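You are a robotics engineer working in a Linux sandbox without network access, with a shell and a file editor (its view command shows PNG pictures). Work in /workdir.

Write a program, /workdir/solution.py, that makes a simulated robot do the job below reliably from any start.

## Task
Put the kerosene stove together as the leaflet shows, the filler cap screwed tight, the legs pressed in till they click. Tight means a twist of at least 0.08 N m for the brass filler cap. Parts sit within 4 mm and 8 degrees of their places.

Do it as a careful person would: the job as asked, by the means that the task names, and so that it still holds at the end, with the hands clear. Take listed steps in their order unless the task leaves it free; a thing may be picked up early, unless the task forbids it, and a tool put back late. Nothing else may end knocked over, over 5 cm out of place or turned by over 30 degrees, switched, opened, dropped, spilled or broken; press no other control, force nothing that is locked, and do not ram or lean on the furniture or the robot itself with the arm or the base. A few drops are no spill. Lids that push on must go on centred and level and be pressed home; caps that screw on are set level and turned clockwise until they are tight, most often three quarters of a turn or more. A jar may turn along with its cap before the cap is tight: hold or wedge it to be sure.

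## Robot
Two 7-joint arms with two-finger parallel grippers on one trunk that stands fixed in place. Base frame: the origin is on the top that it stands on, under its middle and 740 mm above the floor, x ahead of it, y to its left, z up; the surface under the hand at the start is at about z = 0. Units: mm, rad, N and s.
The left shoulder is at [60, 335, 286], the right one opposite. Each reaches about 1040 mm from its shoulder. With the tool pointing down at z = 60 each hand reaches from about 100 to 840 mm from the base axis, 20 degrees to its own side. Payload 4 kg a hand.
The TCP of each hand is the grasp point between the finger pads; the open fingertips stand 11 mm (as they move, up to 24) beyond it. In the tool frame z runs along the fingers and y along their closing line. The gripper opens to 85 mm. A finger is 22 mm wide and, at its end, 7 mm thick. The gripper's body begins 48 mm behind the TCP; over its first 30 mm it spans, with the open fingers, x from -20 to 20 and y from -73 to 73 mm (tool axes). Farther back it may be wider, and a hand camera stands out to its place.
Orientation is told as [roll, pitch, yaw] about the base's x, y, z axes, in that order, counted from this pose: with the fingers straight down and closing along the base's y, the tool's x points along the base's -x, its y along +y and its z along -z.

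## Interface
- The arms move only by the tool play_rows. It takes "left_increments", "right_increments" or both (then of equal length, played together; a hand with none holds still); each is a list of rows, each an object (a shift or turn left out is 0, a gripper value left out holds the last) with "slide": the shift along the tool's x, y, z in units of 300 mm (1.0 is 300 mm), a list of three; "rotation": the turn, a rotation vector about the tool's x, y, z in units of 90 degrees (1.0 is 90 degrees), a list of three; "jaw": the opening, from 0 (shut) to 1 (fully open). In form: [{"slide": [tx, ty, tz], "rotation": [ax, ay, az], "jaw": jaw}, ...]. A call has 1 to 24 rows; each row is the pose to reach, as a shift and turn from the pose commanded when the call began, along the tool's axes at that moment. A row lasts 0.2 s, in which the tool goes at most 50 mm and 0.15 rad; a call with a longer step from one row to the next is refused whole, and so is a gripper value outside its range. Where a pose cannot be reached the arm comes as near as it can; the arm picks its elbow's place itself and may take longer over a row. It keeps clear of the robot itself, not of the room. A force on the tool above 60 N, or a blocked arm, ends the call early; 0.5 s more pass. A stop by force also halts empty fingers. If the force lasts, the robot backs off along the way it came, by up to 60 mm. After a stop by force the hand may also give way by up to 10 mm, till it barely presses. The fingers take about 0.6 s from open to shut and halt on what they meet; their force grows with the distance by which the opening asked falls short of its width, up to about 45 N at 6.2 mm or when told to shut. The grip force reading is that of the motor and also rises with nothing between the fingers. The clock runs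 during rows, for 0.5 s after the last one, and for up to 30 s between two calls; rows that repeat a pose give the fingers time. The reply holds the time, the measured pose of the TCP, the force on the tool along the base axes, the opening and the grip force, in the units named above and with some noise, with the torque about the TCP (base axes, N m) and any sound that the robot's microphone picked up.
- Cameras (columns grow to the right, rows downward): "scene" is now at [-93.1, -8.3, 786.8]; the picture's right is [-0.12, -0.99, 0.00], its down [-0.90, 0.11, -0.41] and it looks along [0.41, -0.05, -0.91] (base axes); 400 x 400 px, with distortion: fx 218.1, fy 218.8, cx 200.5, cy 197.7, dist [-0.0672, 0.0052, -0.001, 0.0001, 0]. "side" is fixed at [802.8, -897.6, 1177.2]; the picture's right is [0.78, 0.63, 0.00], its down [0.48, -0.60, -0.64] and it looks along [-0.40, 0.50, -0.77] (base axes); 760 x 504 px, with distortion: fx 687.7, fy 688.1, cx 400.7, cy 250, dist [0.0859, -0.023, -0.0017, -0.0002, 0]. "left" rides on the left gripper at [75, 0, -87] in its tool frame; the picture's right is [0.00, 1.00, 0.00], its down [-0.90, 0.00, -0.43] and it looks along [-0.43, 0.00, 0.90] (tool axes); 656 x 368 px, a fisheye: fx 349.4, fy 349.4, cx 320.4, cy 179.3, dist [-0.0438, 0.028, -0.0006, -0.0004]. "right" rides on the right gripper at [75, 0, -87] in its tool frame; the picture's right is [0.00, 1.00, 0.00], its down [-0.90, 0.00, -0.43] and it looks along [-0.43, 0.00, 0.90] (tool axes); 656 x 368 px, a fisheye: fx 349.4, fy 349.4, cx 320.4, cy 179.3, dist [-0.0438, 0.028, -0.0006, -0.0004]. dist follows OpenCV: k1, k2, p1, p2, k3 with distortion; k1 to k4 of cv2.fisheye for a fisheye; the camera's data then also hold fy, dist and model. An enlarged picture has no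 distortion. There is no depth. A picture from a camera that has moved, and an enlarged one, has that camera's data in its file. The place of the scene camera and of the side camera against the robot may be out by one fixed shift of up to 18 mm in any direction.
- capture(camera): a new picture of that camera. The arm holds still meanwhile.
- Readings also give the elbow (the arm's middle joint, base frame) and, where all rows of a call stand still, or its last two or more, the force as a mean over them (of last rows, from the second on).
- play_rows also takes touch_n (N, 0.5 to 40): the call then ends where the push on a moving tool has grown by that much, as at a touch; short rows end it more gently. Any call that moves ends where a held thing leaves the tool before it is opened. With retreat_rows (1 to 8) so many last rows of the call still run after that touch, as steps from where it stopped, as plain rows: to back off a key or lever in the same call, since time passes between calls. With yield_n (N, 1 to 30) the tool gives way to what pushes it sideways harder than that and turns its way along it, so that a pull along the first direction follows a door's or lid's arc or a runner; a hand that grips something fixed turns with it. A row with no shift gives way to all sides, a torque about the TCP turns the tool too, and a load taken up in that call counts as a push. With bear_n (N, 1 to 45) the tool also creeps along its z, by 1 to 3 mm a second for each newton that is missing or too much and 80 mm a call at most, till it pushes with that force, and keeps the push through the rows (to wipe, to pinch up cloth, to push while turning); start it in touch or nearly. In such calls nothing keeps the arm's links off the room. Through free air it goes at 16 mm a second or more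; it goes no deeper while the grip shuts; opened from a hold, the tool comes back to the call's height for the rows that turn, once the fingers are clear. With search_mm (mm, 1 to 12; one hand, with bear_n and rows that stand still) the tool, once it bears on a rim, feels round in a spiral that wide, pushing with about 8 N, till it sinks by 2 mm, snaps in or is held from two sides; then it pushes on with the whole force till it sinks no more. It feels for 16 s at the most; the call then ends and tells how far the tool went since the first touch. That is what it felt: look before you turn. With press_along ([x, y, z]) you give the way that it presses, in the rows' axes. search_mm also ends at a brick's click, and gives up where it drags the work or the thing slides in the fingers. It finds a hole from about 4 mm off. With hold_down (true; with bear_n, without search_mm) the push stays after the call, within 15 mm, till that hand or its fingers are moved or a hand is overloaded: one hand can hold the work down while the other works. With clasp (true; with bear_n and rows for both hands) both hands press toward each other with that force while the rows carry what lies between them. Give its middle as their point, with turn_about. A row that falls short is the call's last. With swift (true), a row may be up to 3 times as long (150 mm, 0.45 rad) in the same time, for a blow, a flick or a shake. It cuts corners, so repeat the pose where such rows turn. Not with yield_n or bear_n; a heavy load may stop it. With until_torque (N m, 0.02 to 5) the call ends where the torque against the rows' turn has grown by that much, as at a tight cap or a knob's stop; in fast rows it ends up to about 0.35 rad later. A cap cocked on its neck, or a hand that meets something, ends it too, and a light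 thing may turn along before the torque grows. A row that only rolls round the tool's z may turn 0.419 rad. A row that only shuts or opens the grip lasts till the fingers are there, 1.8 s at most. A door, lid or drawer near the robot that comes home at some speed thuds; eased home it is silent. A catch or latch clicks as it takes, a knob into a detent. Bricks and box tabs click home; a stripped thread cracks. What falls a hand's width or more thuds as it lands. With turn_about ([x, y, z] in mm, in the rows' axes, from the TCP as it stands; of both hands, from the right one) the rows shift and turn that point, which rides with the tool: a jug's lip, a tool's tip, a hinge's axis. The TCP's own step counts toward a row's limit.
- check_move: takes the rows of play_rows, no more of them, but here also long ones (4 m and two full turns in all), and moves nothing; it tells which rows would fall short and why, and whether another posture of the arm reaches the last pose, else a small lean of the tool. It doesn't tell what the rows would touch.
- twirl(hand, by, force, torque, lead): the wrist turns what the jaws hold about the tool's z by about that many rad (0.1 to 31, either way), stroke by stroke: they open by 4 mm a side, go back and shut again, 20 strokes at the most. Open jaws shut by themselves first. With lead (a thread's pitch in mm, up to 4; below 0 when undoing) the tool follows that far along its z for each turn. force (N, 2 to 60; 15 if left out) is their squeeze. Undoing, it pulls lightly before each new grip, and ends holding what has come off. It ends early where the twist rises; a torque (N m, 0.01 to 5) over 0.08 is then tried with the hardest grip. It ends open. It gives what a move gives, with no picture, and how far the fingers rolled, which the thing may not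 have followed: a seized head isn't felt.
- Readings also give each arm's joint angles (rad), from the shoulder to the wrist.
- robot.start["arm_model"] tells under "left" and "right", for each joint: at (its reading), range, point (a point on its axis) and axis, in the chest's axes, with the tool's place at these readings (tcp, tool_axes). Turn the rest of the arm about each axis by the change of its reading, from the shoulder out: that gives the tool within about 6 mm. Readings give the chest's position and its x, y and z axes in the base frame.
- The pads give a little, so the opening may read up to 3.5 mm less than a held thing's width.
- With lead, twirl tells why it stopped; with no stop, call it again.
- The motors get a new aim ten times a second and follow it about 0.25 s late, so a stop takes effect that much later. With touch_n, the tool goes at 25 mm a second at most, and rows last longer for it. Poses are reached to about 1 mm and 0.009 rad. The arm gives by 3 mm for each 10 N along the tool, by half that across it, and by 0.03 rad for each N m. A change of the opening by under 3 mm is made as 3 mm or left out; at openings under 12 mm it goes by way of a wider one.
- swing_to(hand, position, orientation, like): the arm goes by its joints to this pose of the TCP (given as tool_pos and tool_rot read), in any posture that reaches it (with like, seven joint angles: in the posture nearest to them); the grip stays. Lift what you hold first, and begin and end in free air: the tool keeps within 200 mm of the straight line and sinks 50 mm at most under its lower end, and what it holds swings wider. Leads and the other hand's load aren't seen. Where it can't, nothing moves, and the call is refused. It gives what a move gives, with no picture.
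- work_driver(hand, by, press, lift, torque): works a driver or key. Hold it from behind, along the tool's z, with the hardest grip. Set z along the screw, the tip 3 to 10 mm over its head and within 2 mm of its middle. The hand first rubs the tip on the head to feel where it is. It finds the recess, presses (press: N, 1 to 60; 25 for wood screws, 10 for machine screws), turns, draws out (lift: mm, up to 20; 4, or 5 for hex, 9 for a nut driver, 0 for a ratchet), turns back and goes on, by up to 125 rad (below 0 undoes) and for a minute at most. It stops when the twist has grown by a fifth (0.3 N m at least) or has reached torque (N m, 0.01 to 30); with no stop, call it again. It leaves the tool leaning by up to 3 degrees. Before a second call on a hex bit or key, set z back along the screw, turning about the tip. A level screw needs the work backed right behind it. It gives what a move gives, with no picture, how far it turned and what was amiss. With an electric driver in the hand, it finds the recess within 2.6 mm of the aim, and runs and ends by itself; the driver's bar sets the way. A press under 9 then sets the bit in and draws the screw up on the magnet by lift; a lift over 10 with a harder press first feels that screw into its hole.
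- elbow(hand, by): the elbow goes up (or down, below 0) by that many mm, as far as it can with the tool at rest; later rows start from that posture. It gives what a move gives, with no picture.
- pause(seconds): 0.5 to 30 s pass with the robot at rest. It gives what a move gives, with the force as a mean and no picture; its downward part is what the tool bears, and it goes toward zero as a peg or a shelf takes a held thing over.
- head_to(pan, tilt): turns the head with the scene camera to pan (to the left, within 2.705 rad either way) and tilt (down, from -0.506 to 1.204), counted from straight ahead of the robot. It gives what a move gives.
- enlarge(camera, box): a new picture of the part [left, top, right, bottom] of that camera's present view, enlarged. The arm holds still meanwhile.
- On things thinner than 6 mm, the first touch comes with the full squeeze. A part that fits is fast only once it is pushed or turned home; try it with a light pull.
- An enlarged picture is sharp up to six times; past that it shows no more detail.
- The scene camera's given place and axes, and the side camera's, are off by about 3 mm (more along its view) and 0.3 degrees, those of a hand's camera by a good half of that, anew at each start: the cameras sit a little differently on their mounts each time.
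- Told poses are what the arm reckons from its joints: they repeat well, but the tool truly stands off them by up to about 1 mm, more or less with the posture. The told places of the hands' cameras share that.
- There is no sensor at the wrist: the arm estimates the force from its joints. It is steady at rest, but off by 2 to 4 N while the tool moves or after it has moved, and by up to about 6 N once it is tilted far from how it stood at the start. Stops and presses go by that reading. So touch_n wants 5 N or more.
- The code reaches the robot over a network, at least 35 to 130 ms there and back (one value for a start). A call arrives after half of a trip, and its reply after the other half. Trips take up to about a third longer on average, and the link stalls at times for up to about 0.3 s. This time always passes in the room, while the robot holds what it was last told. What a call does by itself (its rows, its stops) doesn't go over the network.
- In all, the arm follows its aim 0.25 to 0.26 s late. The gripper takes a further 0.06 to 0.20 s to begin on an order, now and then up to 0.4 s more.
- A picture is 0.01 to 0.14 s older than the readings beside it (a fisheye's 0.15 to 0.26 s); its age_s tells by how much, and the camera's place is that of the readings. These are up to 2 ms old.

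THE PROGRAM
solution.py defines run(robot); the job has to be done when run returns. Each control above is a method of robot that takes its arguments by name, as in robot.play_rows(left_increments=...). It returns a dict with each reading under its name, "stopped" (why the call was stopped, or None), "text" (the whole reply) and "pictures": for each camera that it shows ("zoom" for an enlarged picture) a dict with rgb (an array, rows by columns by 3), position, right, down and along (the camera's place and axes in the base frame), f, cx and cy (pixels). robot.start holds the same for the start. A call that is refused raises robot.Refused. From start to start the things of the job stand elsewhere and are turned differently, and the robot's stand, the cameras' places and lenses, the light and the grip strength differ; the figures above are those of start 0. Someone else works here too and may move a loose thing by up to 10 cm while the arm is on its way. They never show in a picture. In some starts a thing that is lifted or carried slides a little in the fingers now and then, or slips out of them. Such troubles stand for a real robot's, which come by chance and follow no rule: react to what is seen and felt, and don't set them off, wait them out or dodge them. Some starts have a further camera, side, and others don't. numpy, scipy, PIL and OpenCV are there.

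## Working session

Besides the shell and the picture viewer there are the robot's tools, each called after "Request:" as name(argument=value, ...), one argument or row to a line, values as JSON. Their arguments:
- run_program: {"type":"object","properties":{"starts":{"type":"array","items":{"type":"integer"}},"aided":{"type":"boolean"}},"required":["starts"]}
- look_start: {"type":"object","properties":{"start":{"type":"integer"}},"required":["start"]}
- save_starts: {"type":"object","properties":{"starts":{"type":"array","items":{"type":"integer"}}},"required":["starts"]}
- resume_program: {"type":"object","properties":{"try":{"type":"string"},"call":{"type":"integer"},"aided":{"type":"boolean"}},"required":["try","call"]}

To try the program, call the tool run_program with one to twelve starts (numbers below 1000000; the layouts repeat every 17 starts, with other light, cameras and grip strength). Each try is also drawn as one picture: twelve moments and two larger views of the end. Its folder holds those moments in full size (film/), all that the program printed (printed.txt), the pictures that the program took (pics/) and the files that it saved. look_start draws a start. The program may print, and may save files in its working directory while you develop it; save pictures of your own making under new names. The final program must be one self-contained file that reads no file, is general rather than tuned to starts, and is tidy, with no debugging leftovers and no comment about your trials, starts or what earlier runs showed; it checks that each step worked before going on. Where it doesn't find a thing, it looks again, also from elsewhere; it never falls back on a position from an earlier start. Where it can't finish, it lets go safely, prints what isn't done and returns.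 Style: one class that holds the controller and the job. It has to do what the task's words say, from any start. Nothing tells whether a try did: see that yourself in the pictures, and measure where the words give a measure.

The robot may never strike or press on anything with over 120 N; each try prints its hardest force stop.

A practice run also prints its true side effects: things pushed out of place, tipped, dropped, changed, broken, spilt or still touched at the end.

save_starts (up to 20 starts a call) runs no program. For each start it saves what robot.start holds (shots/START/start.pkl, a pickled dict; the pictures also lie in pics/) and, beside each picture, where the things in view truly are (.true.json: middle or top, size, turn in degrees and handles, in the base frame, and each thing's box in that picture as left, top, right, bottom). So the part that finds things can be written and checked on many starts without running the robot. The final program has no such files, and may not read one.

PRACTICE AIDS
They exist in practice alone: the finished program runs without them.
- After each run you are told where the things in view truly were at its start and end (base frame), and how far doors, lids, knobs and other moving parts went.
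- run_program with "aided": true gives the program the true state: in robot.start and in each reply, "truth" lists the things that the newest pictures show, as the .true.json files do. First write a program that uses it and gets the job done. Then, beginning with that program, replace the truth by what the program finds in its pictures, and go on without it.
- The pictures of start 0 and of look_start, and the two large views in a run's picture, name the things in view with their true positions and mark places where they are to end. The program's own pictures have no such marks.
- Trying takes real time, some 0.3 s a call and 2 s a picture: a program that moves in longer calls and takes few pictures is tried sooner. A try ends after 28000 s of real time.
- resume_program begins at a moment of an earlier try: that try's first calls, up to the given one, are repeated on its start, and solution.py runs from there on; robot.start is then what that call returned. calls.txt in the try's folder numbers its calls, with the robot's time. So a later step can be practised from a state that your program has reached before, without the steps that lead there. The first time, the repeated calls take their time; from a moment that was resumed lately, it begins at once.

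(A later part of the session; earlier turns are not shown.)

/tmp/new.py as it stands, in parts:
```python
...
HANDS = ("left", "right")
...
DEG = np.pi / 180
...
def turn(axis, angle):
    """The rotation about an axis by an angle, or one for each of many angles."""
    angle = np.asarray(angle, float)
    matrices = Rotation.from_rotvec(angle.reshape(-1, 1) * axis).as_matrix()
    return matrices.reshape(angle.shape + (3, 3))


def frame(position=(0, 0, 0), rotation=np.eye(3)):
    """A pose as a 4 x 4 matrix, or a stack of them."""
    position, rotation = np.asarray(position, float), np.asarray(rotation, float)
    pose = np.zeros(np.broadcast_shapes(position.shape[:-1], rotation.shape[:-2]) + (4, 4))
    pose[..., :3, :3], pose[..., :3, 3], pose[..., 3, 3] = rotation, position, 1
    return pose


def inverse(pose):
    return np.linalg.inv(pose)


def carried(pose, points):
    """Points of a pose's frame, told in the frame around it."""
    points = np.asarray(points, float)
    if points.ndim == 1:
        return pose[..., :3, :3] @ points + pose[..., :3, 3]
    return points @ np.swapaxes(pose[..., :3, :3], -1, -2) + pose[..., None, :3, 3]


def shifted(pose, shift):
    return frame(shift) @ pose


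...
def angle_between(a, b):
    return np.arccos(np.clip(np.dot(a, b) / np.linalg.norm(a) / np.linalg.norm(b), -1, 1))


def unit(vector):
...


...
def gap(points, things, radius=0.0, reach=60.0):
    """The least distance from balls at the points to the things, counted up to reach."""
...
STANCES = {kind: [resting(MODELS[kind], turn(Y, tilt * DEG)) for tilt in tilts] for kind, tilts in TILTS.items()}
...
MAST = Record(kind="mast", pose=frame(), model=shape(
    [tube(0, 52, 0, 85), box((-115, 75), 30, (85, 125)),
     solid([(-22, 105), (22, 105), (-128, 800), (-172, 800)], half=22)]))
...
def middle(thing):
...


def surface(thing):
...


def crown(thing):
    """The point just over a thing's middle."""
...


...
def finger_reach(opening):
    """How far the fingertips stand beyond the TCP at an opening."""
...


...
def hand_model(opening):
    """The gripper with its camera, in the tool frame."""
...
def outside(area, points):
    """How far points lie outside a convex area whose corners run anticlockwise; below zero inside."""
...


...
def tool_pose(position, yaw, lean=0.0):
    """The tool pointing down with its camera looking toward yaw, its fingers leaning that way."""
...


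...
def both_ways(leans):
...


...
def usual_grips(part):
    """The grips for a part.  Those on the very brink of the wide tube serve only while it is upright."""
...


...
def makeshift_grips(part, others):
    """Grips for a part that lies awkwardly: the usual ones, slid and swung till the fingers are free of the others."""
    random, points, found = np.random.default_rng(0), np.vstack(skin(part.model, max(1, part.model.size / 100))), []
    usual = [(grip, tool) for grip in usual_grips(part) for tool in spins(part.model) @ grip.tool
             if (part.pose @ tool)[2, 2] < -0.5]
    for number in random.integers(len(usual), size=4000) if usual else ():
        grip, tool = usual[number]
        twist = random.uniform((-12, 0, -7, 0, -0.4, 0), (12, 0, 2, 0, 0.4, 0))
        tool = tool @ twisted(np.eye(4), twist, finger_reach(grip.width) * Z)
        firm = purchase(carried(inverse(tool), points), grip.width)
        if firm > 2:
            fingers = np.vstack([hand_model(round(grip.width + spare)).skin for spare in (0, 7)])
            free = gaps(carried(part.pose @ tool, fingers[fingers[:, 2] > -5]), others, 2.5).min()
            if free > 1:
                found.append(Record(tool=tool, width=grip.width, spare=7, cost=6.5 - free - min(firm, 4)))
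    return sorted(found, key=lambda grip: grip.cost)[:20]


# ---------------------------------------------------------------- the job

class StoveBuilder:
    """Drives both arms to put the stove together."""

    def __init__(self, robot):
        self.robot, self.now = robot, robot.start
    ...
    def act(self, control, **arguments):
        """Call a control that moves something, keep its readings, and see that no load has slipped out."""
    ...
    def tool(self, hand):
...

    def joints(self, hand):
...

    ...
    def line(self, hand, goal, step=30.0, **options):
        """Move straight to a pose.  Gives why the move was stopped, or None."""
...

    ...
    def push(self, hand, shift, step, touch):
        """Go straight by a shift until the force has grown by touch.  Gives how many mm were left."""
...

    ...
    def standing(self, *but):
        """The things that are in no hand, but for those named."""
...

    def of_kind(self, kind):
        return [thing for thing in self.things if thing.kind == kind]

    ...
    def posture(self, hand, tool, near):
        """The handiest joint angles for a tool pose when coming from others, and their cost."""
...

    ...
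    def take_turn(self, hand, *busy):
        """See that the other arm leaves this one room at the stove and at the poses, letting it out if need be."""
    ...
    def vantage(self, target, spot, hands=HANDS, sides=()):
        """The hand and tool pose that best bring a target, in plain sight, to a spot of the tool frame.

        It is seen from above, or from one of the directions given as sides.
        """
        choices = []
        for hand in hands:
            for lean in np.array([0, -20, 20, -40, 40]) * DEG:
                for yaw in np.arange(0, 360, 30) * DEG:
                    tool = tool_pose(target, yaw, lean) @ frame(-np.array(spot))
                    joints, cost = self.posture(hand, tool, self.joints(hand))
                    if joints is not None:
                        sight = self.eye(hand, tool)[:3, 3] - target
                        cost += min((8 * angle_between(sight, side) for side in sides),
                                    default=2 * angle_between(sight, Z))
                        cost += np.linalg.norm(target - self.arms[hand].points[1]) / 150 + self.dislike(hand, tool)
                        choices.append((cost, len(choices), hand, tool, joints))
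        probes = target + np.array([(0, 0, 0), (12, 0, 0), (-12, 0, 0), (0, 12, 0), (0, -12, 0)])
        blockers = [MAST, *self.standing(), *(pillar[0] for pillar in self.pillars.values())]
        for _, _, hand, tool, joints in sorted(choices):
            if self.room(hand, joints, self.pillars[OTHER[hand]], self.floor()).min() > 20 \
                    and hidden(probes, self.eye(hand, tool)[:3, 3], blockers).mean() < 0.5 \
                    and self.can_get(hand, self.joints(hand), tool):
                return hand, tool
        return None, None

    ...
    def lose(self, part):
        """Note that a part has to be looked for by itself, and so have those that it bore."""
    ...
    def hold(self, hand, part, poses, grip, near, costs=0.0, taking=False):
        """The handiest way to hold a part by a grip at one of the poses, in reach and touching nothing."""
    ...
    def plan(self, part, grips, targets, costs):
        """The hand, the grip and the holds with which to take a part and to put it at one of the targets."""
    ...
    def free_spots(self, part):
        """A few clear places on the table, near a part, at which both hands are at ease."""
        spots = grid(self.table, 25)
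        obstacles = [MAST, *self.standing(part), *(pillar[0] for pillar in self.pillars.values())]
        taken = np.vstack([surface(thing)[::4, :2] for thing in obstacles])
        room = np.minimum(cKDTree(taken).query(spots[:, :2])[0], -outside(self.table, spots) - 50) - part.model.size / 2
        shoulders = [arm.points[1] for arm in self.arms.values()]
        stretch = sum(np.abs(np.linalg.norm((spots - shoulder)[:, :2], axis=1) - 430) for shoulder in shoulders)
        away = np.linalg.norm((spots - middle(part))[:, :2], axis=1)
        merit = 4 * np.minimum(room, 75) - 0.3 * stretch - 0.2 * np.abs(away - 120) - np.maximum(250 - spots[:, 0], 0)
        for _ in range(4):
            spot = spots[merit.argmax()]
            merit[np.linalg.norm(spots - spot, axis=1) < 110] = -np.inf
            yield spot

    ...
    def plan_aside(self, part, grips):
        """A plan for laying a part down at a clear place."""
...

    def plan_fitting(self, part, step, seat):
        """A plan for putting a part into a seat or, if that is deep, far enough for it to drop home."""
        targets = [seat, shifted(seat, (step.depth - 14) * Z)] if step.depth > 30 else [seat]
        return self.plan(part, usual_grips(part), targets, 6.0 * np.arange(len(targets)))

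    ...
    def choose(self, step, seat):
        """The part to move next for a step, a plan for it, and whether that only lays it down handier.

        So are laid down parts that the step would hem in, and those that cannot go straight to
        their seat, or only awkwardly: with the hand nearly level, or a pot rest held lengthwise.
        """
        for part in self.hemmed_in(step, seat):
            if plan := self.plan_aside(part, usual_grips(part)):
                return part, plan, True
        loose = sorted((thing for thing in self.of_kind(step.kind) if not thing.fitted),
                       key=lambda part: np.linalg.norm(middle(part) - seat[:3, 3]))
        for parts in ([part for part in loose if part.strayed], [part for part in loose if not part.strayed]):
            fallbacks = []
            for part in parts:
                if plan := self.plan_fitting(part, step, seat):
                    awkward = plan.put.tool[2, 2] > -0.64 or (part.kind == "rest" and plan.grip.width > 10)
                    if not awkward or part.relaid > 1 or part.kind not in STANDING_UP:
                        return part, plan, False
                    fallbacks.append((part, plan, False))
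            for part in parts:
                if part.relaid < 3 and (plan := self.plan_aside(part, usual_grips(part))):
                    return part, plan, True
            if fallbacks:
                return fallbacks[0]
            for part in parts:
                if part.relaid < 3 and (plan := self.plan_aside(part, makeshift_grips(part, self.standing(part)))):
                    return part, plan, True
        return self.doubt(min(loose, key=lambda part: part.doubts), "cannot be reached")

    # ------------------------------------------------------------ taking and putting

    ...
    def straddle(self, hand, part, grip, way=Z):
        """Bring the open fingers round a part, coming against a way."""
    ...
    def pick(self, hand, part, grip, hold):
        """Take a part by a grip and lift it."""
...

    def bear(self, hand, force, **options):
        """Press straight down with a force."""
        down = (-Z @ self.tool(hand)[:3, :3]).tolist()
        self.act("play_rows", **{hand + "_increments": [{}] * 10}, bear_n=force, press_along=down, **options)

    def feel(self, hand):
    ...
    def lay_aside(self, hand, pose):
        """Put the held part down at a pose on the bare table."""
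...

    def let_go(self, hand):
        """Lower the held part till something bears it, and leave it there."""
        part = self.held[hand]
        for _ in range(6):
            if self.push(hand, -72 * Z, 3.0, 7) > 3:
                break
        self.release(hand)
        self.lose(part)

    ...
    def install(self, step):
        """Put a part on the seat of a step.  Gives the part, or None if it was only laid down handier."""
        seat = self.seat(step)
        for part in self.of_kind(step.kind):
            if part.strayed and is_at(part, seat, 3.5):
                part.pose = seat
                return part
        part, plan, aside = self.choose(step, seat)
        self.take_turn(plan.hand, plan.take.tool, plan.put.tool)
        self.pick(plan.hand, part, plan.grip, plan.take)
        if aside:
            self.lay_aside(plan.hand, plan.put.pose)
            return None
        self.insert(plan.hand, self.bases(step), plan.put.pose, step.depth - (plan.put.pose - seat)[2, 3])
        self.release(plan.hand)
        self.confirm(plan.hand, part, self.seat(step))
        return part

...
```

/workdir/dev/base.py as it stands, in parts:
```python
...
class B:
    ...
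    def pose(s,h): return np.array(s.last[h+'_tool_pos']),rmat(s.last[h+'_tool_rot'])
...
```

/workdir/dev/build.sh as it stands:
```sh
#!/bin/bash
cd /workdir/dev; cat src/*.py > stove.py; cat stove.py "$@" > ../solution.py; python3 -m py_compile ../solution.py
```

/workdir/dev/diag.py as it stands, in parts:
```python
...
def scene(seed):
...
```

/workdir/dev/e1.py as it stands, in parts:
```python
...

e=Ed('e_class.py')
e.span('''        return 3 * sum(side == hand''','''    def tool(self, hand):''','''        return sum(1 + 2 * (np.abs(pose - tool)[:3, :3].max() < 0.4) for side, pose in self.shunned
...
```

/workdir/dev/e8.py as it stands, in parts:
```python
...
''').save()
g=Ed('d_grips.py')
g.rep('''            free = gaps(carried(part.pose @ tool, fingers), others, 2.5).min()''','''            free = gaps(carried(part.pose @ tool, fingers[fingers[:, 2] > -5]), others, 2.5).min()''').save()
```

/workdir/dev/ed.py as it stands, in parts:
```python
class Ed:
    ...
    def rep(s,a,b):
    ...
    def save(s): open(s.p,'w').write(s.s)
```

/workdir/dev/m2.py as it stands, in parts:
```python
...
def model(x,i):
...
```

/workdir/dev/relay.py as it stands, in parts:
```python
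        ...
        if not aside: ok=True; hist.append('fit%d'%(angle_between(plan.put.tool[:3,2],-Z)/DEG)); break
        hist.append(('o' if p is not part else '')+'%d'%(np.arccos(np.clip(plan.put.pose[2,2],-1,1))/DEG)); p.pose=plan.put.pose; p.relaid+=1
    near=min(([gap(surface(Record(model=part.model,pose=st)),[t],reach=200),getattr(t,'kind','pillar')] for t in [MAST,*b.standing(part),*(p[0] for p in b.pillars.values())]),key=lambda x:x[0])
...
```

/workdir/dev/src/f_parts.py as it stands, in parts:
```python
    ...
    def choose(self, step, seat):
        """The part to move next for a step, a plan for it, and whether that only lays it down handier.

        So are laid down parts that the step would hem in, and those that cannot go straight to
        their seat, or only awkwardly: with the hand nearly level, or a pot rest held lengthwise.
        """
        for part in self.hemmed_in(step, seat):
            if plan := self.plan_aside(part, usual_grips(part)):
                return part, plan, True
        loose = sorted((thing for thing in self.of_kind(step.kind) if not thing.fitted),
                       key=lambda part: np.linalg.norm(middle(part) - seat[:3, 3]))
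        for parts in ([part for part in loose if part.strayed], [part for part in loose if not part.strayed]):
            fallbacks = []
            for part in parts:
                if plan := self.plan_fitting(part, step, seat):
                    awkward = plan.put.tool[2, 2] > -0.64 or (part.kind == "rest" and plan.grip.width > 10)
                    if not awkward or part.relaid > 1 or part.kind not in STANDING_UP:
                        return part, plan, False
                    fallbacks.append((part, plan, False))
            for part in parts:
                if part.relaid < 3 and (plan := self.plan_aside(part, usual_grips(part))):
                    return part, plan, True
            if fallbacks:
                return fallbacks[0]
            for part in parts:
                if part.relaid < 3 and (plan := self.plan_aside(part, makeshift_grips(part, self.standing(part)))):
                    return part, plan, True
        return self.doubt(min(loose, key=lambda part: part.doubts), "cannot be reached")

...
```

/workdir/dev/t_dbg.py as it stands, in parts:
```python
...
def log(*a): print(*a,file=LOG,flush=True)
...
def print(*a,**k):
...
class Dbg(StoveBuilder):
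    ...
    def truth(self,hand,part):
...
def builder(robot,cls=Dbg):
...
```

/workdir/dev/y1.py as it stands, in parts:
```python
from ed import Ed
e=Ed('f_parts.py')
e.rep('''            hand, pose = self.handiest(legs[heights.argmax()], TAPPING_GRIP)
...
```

```bash
cd /workdir/dev; cp -r src src_051pre; cat > e9.py <<'EOF'
from ed import Ed
Ed('d_grips.py').rep('''    return sorted(found, key=lambda grip: grip.cost)[:20]
''','''    return sorted(found, key=lambda grip: grip.cost)[:20]


def dragging_grips(part):
    """Poses of the shut fingers with their tips just over a part."""
    tools = [tool_pose(crown(part), yaw, lean) @ frame((11 * np.sign(lean), 0, -finger_reach(0)))
             for yaw in np.arange(0, 360, 45) * DEG for lean in both_ways((0, 22, 45))]
    return [Record(tool=inverse(part.pose) @ tool, width=0, spare=0, cost=0.0) for tool in tools]
''').save()
e=Ed('e_class.py')
e.rep('''    def of_kind(self, kind):''','''    def obstacles(self, *but):
        """The things that stand, but for those named, and the fixed parts of the robot."""
        return [MAST, *self.standing(*but), *(pillar[0] for pillar in self.pillars.values())]

    def of_kind(self, kind):''')
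e.rep('''        blockers = [MAST, *self.standing(), *(pillar[0] for pillar in self.pillars.values())]
''','')
e.rep('[:3, 3], blockers).mean()','[:3, 3], self.obstacles()).mean()').save()
e=Ed('f_parts.py')
e.rep('''        obstacles = [MAST, *self.standing(part), *(pillar[0] for pillar in self.pillars.values())]
        taken = np.vstack([surface(thing)[::4, :2] for thing in obstacles])
''','''        taken = np.vstack([surface(thing)[::4, :2] for thing in self.obstacles(part)])
''')
e.rep('''    def plan_fitting(self, part, step, seat):''','''    def plan_dragging(self, part):
        """A plan for drawing a flat part over the table, away from other things and toward a clear place."""
        points, clear_place, targets, costs = surface(part), next(self.free_spots(part)), [], []
        for shift in (polar(55, angle) for angle in np.arange(0, 360, 30) * DEG):
            room = [gap(points + share * shift, self.obstacles(part)) for share in np.linspace(0, 1, 6)]
            if min(room) > min(room[0] - 1, 8) and outside(self.table, middle(part) + shift) < -35:
                targets.append(shifted(part.pose, shift))
                costs.append(np.linalg.norm(middle(part) + shift - clear_place) / 25 - room[-1] / 8)
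        if targets and points[:, 2].max() < 12:
            return self.plan(part, dragging_grips(part), targets, np.array(costs) - min(costs))
        return None

    def plan_fitting(self, part, step, seat):''')
e.rep('''                if part.relaid < 3 and (plan := self.plan_aside(part, makeshift_grips(part, self.standing(part)))):
                    return part, plan, True
''','''                if part.relaid < 3 and (plan := self.plan_aside(part, makeshift_grips(part, self.standing(part)))):
                    return part, plan, True
                if part.kind == "rest" and (plan := self.plan_dragging(part)):
                    return part, plan, True
''')
e.rep('''    def let_go(self, hand):''','''    def drag(self, hand, part, grip, hold, pose):
        """Draw a part over the table to a pose, with the shut fingertips bearing on it.  It may turn on the way."""
        self.straddle(hand, part, grip, hold.way)
        self.push(hand, -6 * Z, 1.0, 6)
        self.bear(hand, 7)
        self.line(hand, shifted(self.tool(hand), (pose - hold.pose)[:3, 3]), 3.0, bear_n=7, press_along=self.down(hand))
        self.line(hand, shifted(self.tool(hand), 60 * Z), 10.0)
        part.pose, self.way_out[hand] = pose, Z
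        self.lose(part)

    def let_go(self, hand):''')
e.rep('''    def bear(self, hand, force, **options):
        """Press straight down with a force."""
        down = (-Z @ self.tool(hand)[:3, :3]).tolist()
        self.act("play_rows", **{hand + "_increments": [{}] * 10}, bear_n=force, press_along=down, **options)
''','''    def down(self, hand):
        """Straight down, told in a hand's tool frame."""
        return (-Z @ self.tool(hand)[:3, :3]).tolist()

    def bear(self, hand, force, **options):
        """Press straight down with a force."""
        self.act("play_rows", **{hand + "_increments": [{}] * 10}, bear_n=force, press_along=self.down(hand), **options)
''')
e.rep('''        self.pick(plan.hand, part, plan.grip, plan.take)
        if aside:''','''        if not plan.grip.width:
            self.drag(plan.hand, part, plan.grip, plan.take, plan.put.pose)
            return None
        self.pick(plan.hand, part, plan.grip, plan.take)
        if aside:''')
e.save()
EOF
python3 e9.py; cat src/*.py > /tmp/new.py; sed -i "s/hist.append(('o' if p is not part else '')+/hist.append(('o' if p is not part else '')+('D' if not plan.grip.width else '')+/; s/p.pose=plan.put.pose; p.relaid+=1/p.pose=plan.put.pose; p.relaid=(p.relaid+1)*(plan.grip.width>0)/" relay.py; (OMP_NUM_THREADS=1 python3 relay.py /tmp/new.py "[0,82,92,102]" & OMP_NUM_THREADS=1 python3 relay.py /tmp/new.py "[112,132,21,120]"; wait); cat state.sh
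```

```text
0 [arm 14] 036_start61 rest tilt 89 [ 136. -351.] FAIL X 10s
112 [tank 20] 034_start34 rest tilt 48 [ 195. -129.] FAIL X 17s
82 [tank 12] 036_start59 rest tilt 89 [362. -90.] FAIL X 14s
132 [tank 25] 036_start61 rest tilt 89 [ 160. -239.] FAIL X 14s
92 [arm 12] 034_start38 rest tilt 89 [   5. -262.] FAIL X 11s
21 [leg_block 39] 034_start35 rest tilt 89 [ 249. -396.] FAIL X 10s
102 [tank 9] 034_start38 rest tilt 89 [323. -33.] FAIL X 13s
120 [arm 67] 034_start36 rest tilt 89 [ 168. -411.] FAIL X 10s
#!/bin/bash
# state.sh run call -> t_state.py
python3 -c "
import base64,zlib,sys,glob
f=glob.glob('/workdir/runs/$1*/ck%04d.pkl'%$2)[0]
open('/workdir/dev/t_state.py','w').write('\nSTATE=%r\n'%base64.b64encode(zlib.compress(open(f,'rb').read())))"
```

```bash
cd /workdir/dev; cat > diag2.py <<'EOF'
from diag import *
for seed in eval(sys.argv[2]):
    b,step,part=scene(seed)
    print('seed',seed,middle(part),'tank',middle(b.tank),b.tank.model.high,'top',surface(part)[:,2].max(), [(t.kind,round(float(gap(surface(part),[t],reach=200)))) for t in b.standing(part) if gap(surface(part),[t],reach=200)<70])
    points=surface(part)
    print([(int(a),int(min(gap(points+s*polar(55,a*DEG),b.obstacles(part)) for s in np.linspace(0,1,6)))) for a in range(0,360,30)])
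    for i,g in enumerate(dragging_grips(part)):
        tool=part.pose@g.tool; low=carried(tool,hand_model(0).skin)[:,2].min(); free=gap(carried(tool,hand_model(0).skin),b.standing(part))
        if free<0: continue
        out=[]
        for hand in HANDS:
            take=b.hold(hand,part,[part.pose],g,b.joints(hand),taking=True)
            out.append((b.posture(hand,tool,b.joints(hand))[0] is not None,take and round(float(take.cost),1)))
        print(' ',i,'tilt %d low %.1f free %.0f'%(angle_between(tool[:3,2],-Z)/DEG,low,free),out)
EOF
OMP_NUM_THREADS=1 python3 diag2.py /tmp/new.py "[82]"
```

```text
seed 82 [362.15 -89.62   4.45] tank [293.17  27.97  44.44] [105. 105.  89.] top 8.900000000000006 [('tank', 12)]
[(0, 12), (30, 11), (60, -8), (90, -8), (120, -8), (150, -8), (180, -3), (210, 12), (240, 12), (270, 12), (300, 12), (330, 12)]
  0 tilt 44 low -3.7 free 23 [(True, None), (True, None)]
  1 tilt 21 low 3.7 free 4 [(True, None), (True, None)]
  7 tilt 0 low 11.9 free 6 [(True, None), (True, None)]
  8 tilt 21 low 3.7 free 11 [(True, None), (True, None)]
  9 tilt 45 low -3.7 free 13 [(True, None), (False, None)]
  12 tilt 0 low 11.9 free 6 [(True, None), (True, None)]
  13 tilt 21 low 3.7 free 27 [(True, None), (True, None)]
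  14 tilt 45 low -3.7 free 27 [(False, None), (True, None)]
  17 tilt 0 low 11.9 free 6 [(True, None), (True, None)]
  18 tilt 21 low 3.7 free 29 [(True, None), (True, None)]
  22 tilt 0 low 11.9 free 6 [(True, None), (True, None)]
  23 tilt 21 low 3.7 free 16 [(True, None), (True, None)]
  25 tilt 45 low -3.7 free 13 [(True, None), (False, None)]
  27 tilt 0 low 11.9 free 0 [(True, None), (True, None)]
  30 tilt 45 low -3.7 free 27 [(False, None), (True, None)]
  31 tilt 21 low 3.7 free 12 [(True, None), (True, None)]
  35 tilt 45 low -3.7 free 29 [(False, None), (True, None)]
  36 tilt 21 low 3.7 free 12 [(True, None), (True, None)]
```

```bash
cd /workdir/dev; sed -i 's/tool_pose(crown(part), yaw, lean) @ frame((11 \* np.sign(lean), 0, -finger_reach(0)))/tool_pose(crown(part), yaw, lean) @ frame((-11 * np.sign(lean), 0, -finger_reach(0)))/' src/d_grips.py; cat src/*.py > /tmp/new.py;  OMP_NUM_THREADS=1 python3 diag2.py /tmp/new.py "[82]"; (OMP_NUM_THREADS=1 python3 relay.py /tmp/new.py "[0,82,92,102]" & OMP_NUM_THREADS=1 python3 relay.py /tmp/new.py "[112,132,21,120]"; wait)
```

```text
seed 82 [362.15 -89.62   4.45] tank [293.17  27.97  44.44] [105. 105.  89.] top 8.900000000000006 [('tank', 12)]
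[(0, 12), (30, 11), (60, -8), (90, -8), (120, -8), (150, -8), (180, -3), (210, 12), (240, 12), (270, 12), (300, 12), (330, 12)]
  0 tilt 44 low 11.9 free 14 [(True, None), (True, None)]
  1 tilt 21 low 11.9 free 0 [(True, None), (True, None)]
  7 tilt 0 low 11.9 free 6 [(True, None), (True, None)]
  8 tilt 21 low 11.9 free 11 [(True, None), (True, None)]
  9 tilt 45 low 11.9 free 12 [(True, None), (False, None)]
  12 tilt 0 low 11.9 free 6 [(True, None), (True, None)]
  13 tilt 21 low 11.9 free 10 [(True, 2.9), (True, 3.7)]
  14 tilt 45 low 11.9 free 14 [(True, None), (True, 5.4)]
  17 tilt 0 low 11.9 free 6 [(True, None), (True, None)]
  18 tilt 21 low 11.9 free 10 [(True, 2.8), (True, 2.8)]
  19 tilt 45 low 11.9 free 14 [(False, None), (True, 4.0)]
  22 tilt 0 low 11.9 free 6 [(True, None), (True, None)]
  23 tilt 21 low 11.9 free 12 [(True, 2.6), (True, 2.1)]
  24 tilt 44 low 11.9 free 4 [(True, None), (True, None)]
  25 tilt 45 low 11.9 free 12 [(True, None), (False, None)]
  27 tilt 0 low 11.9 free 0 [(True, None), (True, None)]
  28 tilt 21 low 11.9 free 3 [(True, None), (True, None)]
  30 tilt 45 low 11.9 free 14 [(True, None), (True, 6.6)]
  31 tilt 21 low 11.9 free 0 [(True, None), (True, None)]
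  35 tilt 45 low 11.9 free 14 [(False, None), (True, 4.5)]
0 [arm 14] 036_start61 rest tilt 89 [ 136. -351.] FAIL X 11s
112 [tank 20] 034_start34 rest tilt 48 [ 195. -129.] FAIL X 17s
132 [tank 25] 036_start61 rest tilt 89 [ 160. -239.] FAIL X 14s
82 [tank 12] 036_start59 rest tilt 89 [362. -90.] OK D89 89 0 fit0 24s
92 [arm 12] 034_start38 rest tilt 89 [   5. -262.] FAIL X 14s
21 [leg_block 39] 034_start35 rest tilt 89 [ 249. -396.] OK D89 89 0 fit0 20s
102 [tank 9] 034_start38 rest tilt 89 [323. -33.] OK D89 89 0 fit0 24s
120 [arm 67] 034_start36 rest tilt 89 [ 168. -411.] OK D89 89 0 fit0 28s
```

```bash
cd /workdir/dev; cat > t_drag.py <<'EOF'

def setup(b,want=10):
    step=b.steps[16]; part=[t for t in b.of_kind('rest') if not t.fitted][0]; tank=middle(b.tank)*(1,1,0)
    for angle in np.arange(0,360,30)[[10,9,11,0,1,2,3,4,8,7,5,6]]*DEG:
        spot=tank+polar(105+22+want+55,angle)
        if outside(b.table,spot)>-60 or gap(spot[None]+10*Z,b.obstacles(part),reach=90)<70: continue
        flats=[frame(rotation=turn(Z,y*DEG))@shifted(s,-carried(s,part.model.centre)*(1,1,0)) for s in STANCES['rest'][3:5] for y in range(0,360,45)]
        plan=b.plan(part,usual_grips(part),shifted(np.array(flats),spot),np.zeros(len(flats)))
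        if plan:
            old=part.pose; part.pose=plan.put.pose
            shift=-unit(spot-tank)*(gap(surface(part),[b.tank],reach=200)-want)
            p2=b.plan(part,dragging_grips(part),[shifted(part.pose,shift)],np.zeros(1)); part.pose=old
            if p2: return part,plan,p2
def run(robot):
    b=builder(robot)
    try:
        for s in b.steps: s.seconds=0
        b.act('pause',seconds=0.5)
        part,plan,p2=setup(b)
        b.take_turn(plan.hand,plan.take.tool,plan.put.tool); b.pick(plan.hand,part,plan.grip,plan.take); b.lay_aside(plan.hand,plan.put.pose)
        b.truth(plan.hand,part)
        b.take_turn(p2.hand,p2.take.tool,p2.put.tool); b.drag(p2.hand,part,p2.grip,p2.take,p2.put.pose)
        b.truth(p2.hand,part); log('SET UP')
        b.run()
    except Exception: log(traceback.format_exc())
    log('END cpu',time.process_time(),'clock',b.now['clock'])
EOF
grep "CHECKPOINT.*step 16" ../runs/036_start59/log.txt; ./state.sh 036_start59 593; ./build.sh t_dbg.py t_state.py t_drag.py; sed -n 592,595p ../runs/036_start59/calls.txt | cut -c1-200
```

```text
CHECKPOINT 593 step 16 rest try 1 clock 1099.0
592 1099.0 s enlarge
593 1099.6 s enlarge
594 1103.2 s play_rows
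595 1106.0 s swing_to
```

Request:
resume_program(
  try="036_start59",
  call=593,
  aided=true,
)

```text
start 59: the program ran to its end; ended at 1403 s after 155 calls; force stops 0; side effects: none; picture: runs/052_start59/film.png
truly, at the start (base frame, mm): stiff wick middle [103.0, 250.0, 33.0], turned -74.0 degrees; stiff wick middle [142.0, 261.0, 33.0], turned -74.0 degrees; stiff wick middle [114.0, 212.0, 33.0], turned -74.0 degrees; stiff wick middle [153.0, 223.0, 33.0], turned -74.0 degrees; stiff wick middle [125.0, 174.0, 33.0], turned -74.0 degrees; stiff wick middle [164.0, 185.0, 33.0], turned -74.0 degrees; narrow flame tube middle [413.0, 212.0, 40.0], turned 69.0 degrees; brass flame spreader middle [248.0, 500.0, 13.0], turned 113.0 degrees; wide flame tube middle [402.0, 384.0, 44.0], turned -47.0 degrees; stove top ring middle [377.0, -207.0, 8.0], turned -90.0 degrees; iron pot rest middle [227.0, -326.0, 15.0], turned 128.0 degrees; iron pot rest middle [386.0, -450.0, 15.0], turned -13.0 degrees; iron pot rest middle [295.0, -440.0, 15.0], turned 16.0 degrees; brass filler cap middle [179.0, 398.0, 9.0], turned -131.0 degrees; stove leg middle [216.0, -149.0, 74.0], turned -107.0 degrees; stove leg middle [203.0, -192.0, 74.0], turned -107.0 degrees
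truly, at the end (base frame, mm): stiff wick middle [322.0, 12.0, 79.0], turned -60.0 degrees; stiff wick middle [292.0, -5.0, 79.0], turned 30.0 degrees; stiff wick middle [263.0, 12.0, 79.0], turned -105.0 degrees; stiff wick middle [263.0, 45.0, 79.0], turned -90.0 degrees; stiff wick middle [292.0, 63.0, 79.0], turned -90.0 degrees; stiff wick middle [322.0, 46.0, 79.0], turned -90.0 degrees; narrow flame tube middle [292.0, 28.0, 119.0], turned 38.0 degrees; brass flame spreader middle [292.0, 28.0, 165.0], turned 38.0 degrees; wide flame tube middle [293.0, 29.0, 123.0], turned -93.0 degrees; stove top ring middle [292.0, 29.0, 184.0], turned -90.0 degrees; iron pot rest middle [322.0, 81.0, 197.0], turned 60.0 degrees; iron pot rest middle [323.0, -24.0, 197.0], turned -59.0 degrees; iron pot rest middle [232.0, 28.0, 197.0], turned -180.0 degrees; brass filler cap middle [206.0, 29.0, 59.0], turned -75.0 degrees; stove leg middle [367.0, 28.0, 120.0], turned 30.0 degrees; stove leg middle [255.0, 94.0, 120.0], turned 75.0 degrees
The stove is together.
```

```bash
cd /workdir/runs/052_start59; grep -nE "PLAN|TRUTH|SET UP|SAY|CHECKPOINT|bear_n|Trace|Error|ANYWHERE" log.txt | cut -c1-260
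```

```text
1:PLAN rest [ 386.54 -447.39   15.  ] 16 ('right', 12.7, 42, 122, 'tilts', 45, 45) 6.0s
2:PLAN rest [ 389.17 -138.31    4.45] 1 ('left', 4.1, 122, 40, 'tilts', 22, 22) 5.4s
28:TRUTH [('iron pot rest', [388.0, -140.0, 5.0], -45.0, 90)] mine [ 389.17 -138.31    4.45]
46:  #635 1180.2 play_ l [387.8, -138.5, 35.4] [0.0, -0.386, 2.359] F [0.2, 0.4, 6.2] w 0.0 {'bear_n': 7, 'press_along': [0.3764857472461553, 0.0, 0.9264224101998525]}  
47:  #636 1184.4 play_ l [363.2, -95.9, 35.2] [0.002, -0.373, 2.356] F [4.7, -4.0, 6.1] w 0.0 {'bear_n': 7, 'press_along': [0.3764857472461553, 0.0, 0.9264224101998525]}  
49:TRUTH [('iron pot rest', [362.0, -95.0, 5.0], -45.0, 90)] mine [363.18 -93.28   4.45]
50:SET UP
52:CHECKPOINT 638 step 16 rest try 1 clock 1186.3
63:PLAN rest [362.15 -94.68   4.45] 1 None 0.2s
64:PLAN rest [362.15 -94.68   4.45] 48 None 0.2s
65:PLAN rest [362.15 -94.68   4.45] 48 None 0.2s
66:PLAN rest [362.15 -94.68   4.45] 48 None 0.2s
67:PLAN rest [362.15 -94.68   4.45] 48 None 0.2s
68:PLAN rest [362.15 -94.68   4.45] 48 ('right', 14.5, 122, 20, 'tilts', 2, 2) 1.7s
91:CHECKPOINT 667 step 16 rest try 2 clock 1258.4
92:PLAN rest [ 395.35 -144.99    4.45] 1 None 0.8s
93:PLAN rest [ 395.35 -144.99    4.45] 48 ('right', 15.2, 46, 122, 'tilts', 0, 0) 1.0s
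114:CHECKPOINT 684 step 16 rest try 3 clock 1294.3
115:PLAN rest [ 395.35 -144.99    4.45] 1 ('left', 13.6, 100, 122, 'tilts', 20, 70) 1.8s
198:TRUTH [('iron pot rest', [323.0, -24.0, 197.0], -59.0, 0)] mine [324.28 -23.48 196.93]
216:SAY The stove is together.
```

```bash
cd /workdir/dev; cat > t_drag2.py <<'EOF'

def makeshift_grips(part,others): return []
setup.__defaults__=(4,)
EOF
./build.sh t_dbg.py t_state.py t_drag.py t_drag2.py
```

```text
(no output)
```

Request:
resume_program(
  try="036_start59",
  call=593,
  aided=true,
)

```text
start 59: the program ran to its end; ended at 1405 s after 140 calls; force stops 0; side effects: none; picture: runs/053_start59/film.png
truly, at the start (base frame, mm): stiff wick middle [103.0, 250.0, 33.0], turned -74.0 degrees; stiff wick middle [142.0, 261.0, 33.0], turned -74.0 degrees; stiff wick middle [114.0, 212.0, 33.0], turned -74.0 degrees; stiff wick middle [153.0, 223.0, 33.0], turned -74.0 degrees; stiff wick middle [125.0, 174.0, 33.0], turned -74.0 degrees; stiff wick middle [164.0, 185.0, 33.0], turned -74.0 degrees; narrow flame tube middle [413.0, 212.0, 40.0], turned 69.0 degrees; brass flame spreader middle [248.0, 500.0, 13.0], turned 113.0 degrees; wide flame tube middle [402.0, 384.0, 44.0], turned -47.0 degrees; stove top ring middle [377.0, -207.0, 8.0], turned -90.0 degrees; iron pot rest middle [227.0, -326.0, 15.0], turned 128.0 degrees; iron pot rest middle [386.0, -450.0, 15.0], turned -13.0 degrees; iron pot rest middle [295.0, -440.0, 15.0], turned 16.0 degrees; brass filler cap middle [179.0, 398.0, 9.0], turned -131.0 degrees; stove leg middle [216.0, -149.0, 74.0], turned -107.0 degrees; stove leg middle [203.0, -192.0, 74.0], turned -107.0 degrees
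truly, at the end (base frame, mm): stiff wick middle [322.0, 12.0, 79.0], turned -60.0 degrees; stiff wick middle [292.0, -5.0, 79.0], turned 30.0 degrees; stiff wick middle [263.0, 45.0, 79.0], turned -90.0 degrees; stiff wick middle [292.0, 63.0, 79.0], turned -90.0 degrees; stiff wick middle [322.0, 46.0, 79.0], turned -90.0 degrees; narrow flame tube middle [292.0, 28.0, 119.0], turned 38.0 degrees; brass flame spreader middle [292.0, 28.0, 165.0], turned 38.0 degrees; wide flame tube middle [293.0, 29.0, 123.0], turned -93.0 degrees; stove top ring middle [292.0, 29.0, 184.0], turned -90.0 degrees; iron pot rest middle [322.0, 81.0, 197.0], turned 60.0 degrees; iron pot rest middle [322.0, -24.0, 197.0], turned -60.0 degrees; iron pot rest middle [232.0, 28.0, 197.0], turned -180.0 degrees; brass filler cap middle [206.0, 29.0, 59.0], turned -75.0 degrees; stove leg middle [367.0, 28.0, 120.0], turned 30.0 degrees; stove leg middle [255.0, 94.0, 120.0], turned 75.0 degrees; stove leg middle [254.0, -36.0, 120.0], turned 74.0 degrees
The stove is together.
```

```bash
cd /workdir/runs/; d=$(ls -d 05*_start59 | tail -1); echo $d; grep -nE "PLAN|TRUTH|SET UP|SAY|CHECKPOINT|bear_n|Trace|Error|ANYWHERE|search" $d/log.txt | cut -c1-220
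```

```text
053_start59
1:PLAN rest [ 386.54 -447.39   15.  ] 16 ('left', 12.8, 41, 122, 'tilts', 45, 45) 5.9s
2:PLAN rest [ 386.17 -133.11    4.45] 1 ('left', 7.1, 122, 40, 'tilts', 22, 22) 5.3s
33:TRUTH [('iron pot rest', [385.0, -135.0, 5.0], -45.0, 90)] mine [ 386.17 -133.11    4.45]
44:  #633 1175.4 play_ l [386.2, -133.0, 35.3] [-0.002, -0.384, 1.574] F [0.6, -0.7, 7.5] w 0.0 {'bear_n': 7, 'press_along': [0.37648574724615524, 0.001852843585170072, 0.9264205573556497]}  
45:  #634 1180.0 play_ l [357.8, -82.5, 35.2] [-0.005, -0.382, 1.576] F [2.3, -2.3, 5.2] w 0.0 {'bear_n': 7, 'press_along': [0.37463215068974165, 0.0018543458204652308, 0.9271716740017226]}  
47:TRUTH [('iron pot rest', [357.0, -84.0, 5.0], -44.0, 90)] mine [356.68 -82.03   4.45]
48:SET UP
50:CHECKPOINT 636 step 16 rest try 1 clock 1181.7
57:search rest  [(0.29, 0.54, 1.0, [357.0, -84.0, 4.0]), (0.18, 0.35, 1.0, [358.0, -83.0, 4.0]), (0.18, 0.35, 1.0, [357.0, -84.0, 4.0])]
60:search rest ZOOM [(0.4, 0.67, 1.0, [358.0, -83.0, 4.0]), (0.4, 0.67, 1.0, [358.0, -83.0, 4.0]), (0.2, 0.34, 1.0, [367.0, -85.0, 4.0])]
61:PLAN rest [357.55 -82.52   4.45] 1 None 0.2s
62:PLAN rest [357.55 -82.52   4.45] 48 None 0.2s
63:PLAN rest [357.55 -82.52   4.45] 48 None 0.2s
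64:PLAN rest [357.55 -82.52   4.45] 48 None 0.2s
65:PLAN rest [357.55 -82.52   4.45] 48 None 0.2s
66:PLAN rest [357.55 -82.52   4.45] 48 None 0.0s
67:PLAN rest [357.55 -82.52   4.45] 48 None 0.0s
68:PLAN rest [357.55 -82.52   4.45] 48 None 0.0s
69:PLAN rest [357.55 -82.52   4.45] 48 None 0.0s
70:PLAN rest [357.55 -82.52   4.45] 6 ('left', 6.6, 122, 40, 'tilts', 22, 22) 1.0s
83:  #659 1232.8 play_ l [357.6, -82.5, 35.3] [0.0, -0.384, 1.567] F [1.2, 0.6, 7.3] w 0.0 {'bear_n': 7, 'press_along': [0.3727770556052249, 2.7755575615628914e-17, 0.9279209378035929]}  
84:  #660 1237.2 play_ l [384.8, -130.3, 35.2] [0.0, -0.382, 1.569] F [-0.4, 2.2, 7.4] w 0.0 {'bear_n': 7, 'press_along': [0.3746321506897417, -2.7755575615628914e-17, 0.9271735283481612]}  
86:CHECKPOINT 661 step 16 rest try 2 clock 1239.2
92:search rest  [(0.42, 0.71, 1.0, [385.0, -131.0, 4.0]), (0.24, 0.42, 1.0, [381.0, -141.0, 22.0]), (0.21, 0.36, 1.0, [377.0, -138.0, 15.0])]
95:search rest ZOOM [(0.48, 0.72, 1.0, [384.0, -133.0, 4.0]), (0.48, 0.72, 1.0, [384.0, -133.0, 4.0]), (0.48, 0.72, 1.0, [384.0, -133.0, 4.0])]
96:PLAN rest [ 384.21 -132.68    4.45] 1 ('left', 12.6, 38, 122, 'tilts', 10, 80) 3.5s
97:PLAN rest [ 384.21 -132.68    4.45] 48 ('left', 13.8, 40, 122, 'tilts', 30, 60) 2.8s
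122:CHECKPOINT 691 step 16 rest try 3 clock 1319.6
123:PLAN rest [ 395.35 -144.99   15.  ] 1 ('right', 3.1, 7, 122, 'tilts', 0, 0) 1.6s
173:TRUTH [('iron pot rest', [322.0, -24.0, 197.0], -60.0, 0)] mine [324.35 -23.66 196.93]
192:SAY The stove is together.
```

```bash
cd /workdir/dev; cat > e10.py <<'EOF'
from ed import Ed
e=Ed('f_parts.py')
e.rep('''        if targets and points[:, 2].max() < 12:
            return self.plan(part, dragging_grips(part), targets, np.array(costs) - min(costs))
        return None
''','''        return self.plan(part, dragging_grips(part), targets, np.array(costs) - min(costs)) if targets else None
''')
e.rep('''                if part.kind == "rest" and (plan := self.plan_dragging(part)):''',
'''                if part.kind == "rest" and crown(part)[2] < 15 and (plan := self.plan_dragging(part)):''')
e.rep('''        their seat, or only awkwardly: with the hand nearly level, or a pot rest held lengthwise.
''','''        their seat, or only awkwardly: with the hand nearly level, or a pot rest held lengthwise.
        A pot rest that lies flat where no grip fits is dragged into the open.
''')
e.save()
EOF
python3 e10.py; ./build.sh; awk 'length>120' ../solution.py; python3 unused.py | grep -v nodoc; diff -r src_047 src; md5sum ../solution.py; cp ../solution.py final_054.py; cp -r src src_054
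```

```text
attrs never read {'favoured'}
diff -r src_047/d_grips.py src/d_grips.py
100a101,107
> 
> 
> def dragging_grips(part):
>     """Poses of the shut fingers with their tips just over a part."""
>     tools = [tool_pose(crown(part), yaw, lean) @ frame((-11 * np.sign(lean), 0, -finger_reach(0)))
>              for yaw in np.arange(0, 360, 45) * DEG for lean in both_ways((0, 22, 45))]
>     return [Record(tool=inverse(part.pose) @ tool, width=0, spare=0, cost=0.0) for tool in tools]
diff -r src_047/e_class.py src/e_class.py
122a123,126
>     def obstacles(self, *but):
>         """The things that stand, but for those named, and the fixed parts of the robot."""
>         return [MAST, *self.standing(*but), *(pillar[0] for pillar in self.pillars.values())]
> 
317d320
<         blockers = [MAST, *self.standing(), *(pillar[0] for pillar in self.pillars.values())]
320c323
<                     and hidden(probes, self.eye(hand, tool)[:3, 3], blockers).mean() < 0.5 \
---
>                     and hidden(probes, self.eye(hand, tool)[:3, 3], self.obstacles()).mean() < 0.5 \
diff -r src_047/f_parts.py src/f_parts.py
90,91c90
<         obstacles = [MAST, *self.standing(part), *(pillar[0] for pillar in self.pillars.values())]
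<         taken = np.vstack([surface(thing)[::4, :2] for thing in obstacles])
---
>         taken = np.vstack([surface(thing)[::4, :2] for thing in self.obstacles(part)])
103c102,105
<         """For a few clear places, the poses in which a part can rest there, and a cost for those not upright."""
---
>         """For a few clear places, the poses in which a part can rest there, and their costs.
> 
>         Upright is best.  Else it had better lie turned well away from how it lies now, which is found unhandy.
>         """
106a109,111
>         stances, level = np.array(stances), 2 if abs(part.pose[2, 2]) < 0.9 else 0
>         tilts, turned = np.arccos(stances[:, 2, 2]), turn(Z, 135 * DEG) @ part.pose[:3, level]
>         costs = 8.0 * tilts + 3 * (tilts > 0.1) * (1 - stances[:, :2, level] @ unit(turned[:2]))
108c113
<             yield shifted(np.array(stances), spot), 8.0 * np.arccos([stance[2, 2] for stance in stances])
---
>             yield shifted(stances, spot), costs
113a119,128
>     def plan_dragging(self, part):
>         """A plan for drawing a flat part over the table, away from other things and toward a clear place."""
>         points, clear_place, targets, costs = surface(part), next(self.free_spots(part)), [], []
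>         for shift in (polar(55, angle) for angle in np.arange(0, 360, 30) * DEG):
>             room = [gap(points + share * shift, self.obstacles(part)) for share in np.linspace(0, 1, 6)]
>             if min(room) > min(room[0] - 1, 8) and outside(self.table, middle(part) + shift) < -35:
>                 targets.append(shifted(part.pose, shift))
>                 costs.append(np.linalg.norm(middle(part) + shift - clear_place) / 25 - room[-1] / 8)
>         return self.plan(part, dragging_grips(part), targets, np.array(costs) - min(costs)) if targets else None
> 
137a153
>         A pot rest that lies flat where no grip fits is dragged into the open.
159a176,177
>                 if part.kind == "rest" and crown(part)[2] < 15 and (plan := self.plan_dragging(part)):
>                     return part, plan, True
345a364,367
>     def down(self, hand):
>         """Straight down, told in a hand's tool frame."""
>         return (-Z @ self.tool(hand)[:3, :3]).tolist()
> 
348,349c370
<         down = (-Z @ self.tool(hand)[:3, :3]).tolist()
<         self.act("play_rows", **{hand + "_increments": [{}] * 10}, bear_n=force, press_along=down, **options)
---
>         self.act("play_rows", **{hand + "_increments": [{}] * 10}, bear_n=force, press_along=self.down(hand), **options)
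385a407,416
>     def drag(self, hand, part, grip, hold, pose):
>         """Draw a part over the table to a pose, with the shut fingertips bearing on it.  It may turn on the way."""
>         self.straddle(hand, part, grip, hold.way)
>         self.push(hand, -6 * Z, 1.0, 6)
>         self.bear(hand, 7)
>         self.line(hand, shifted(self.tool(hand), (pose - hold.pose)[:3, 3]), 3.0, bear_n=7, press_along=self.down(hand))
>         self.line(hand, shifted(self.tool(hand), 60 * Z), 10.0)
>         part.pose, self.way_out[hand] = pose, Z
>         self.lose(part)
> 
478a510,512
>         if not plan.grip.width:
>             self.drag(plan.hand, part, plan.grip, plan.take, plan.put.pose)
>             return None
593c627
<             if step.tries >= 12 or step.seconds > PATIENCE:
---
>             if step.tries >= 24 or step.seconds > PATIENCE:
72d0022050385e91cde5b5bc2f4d179a  ../solution.py
```

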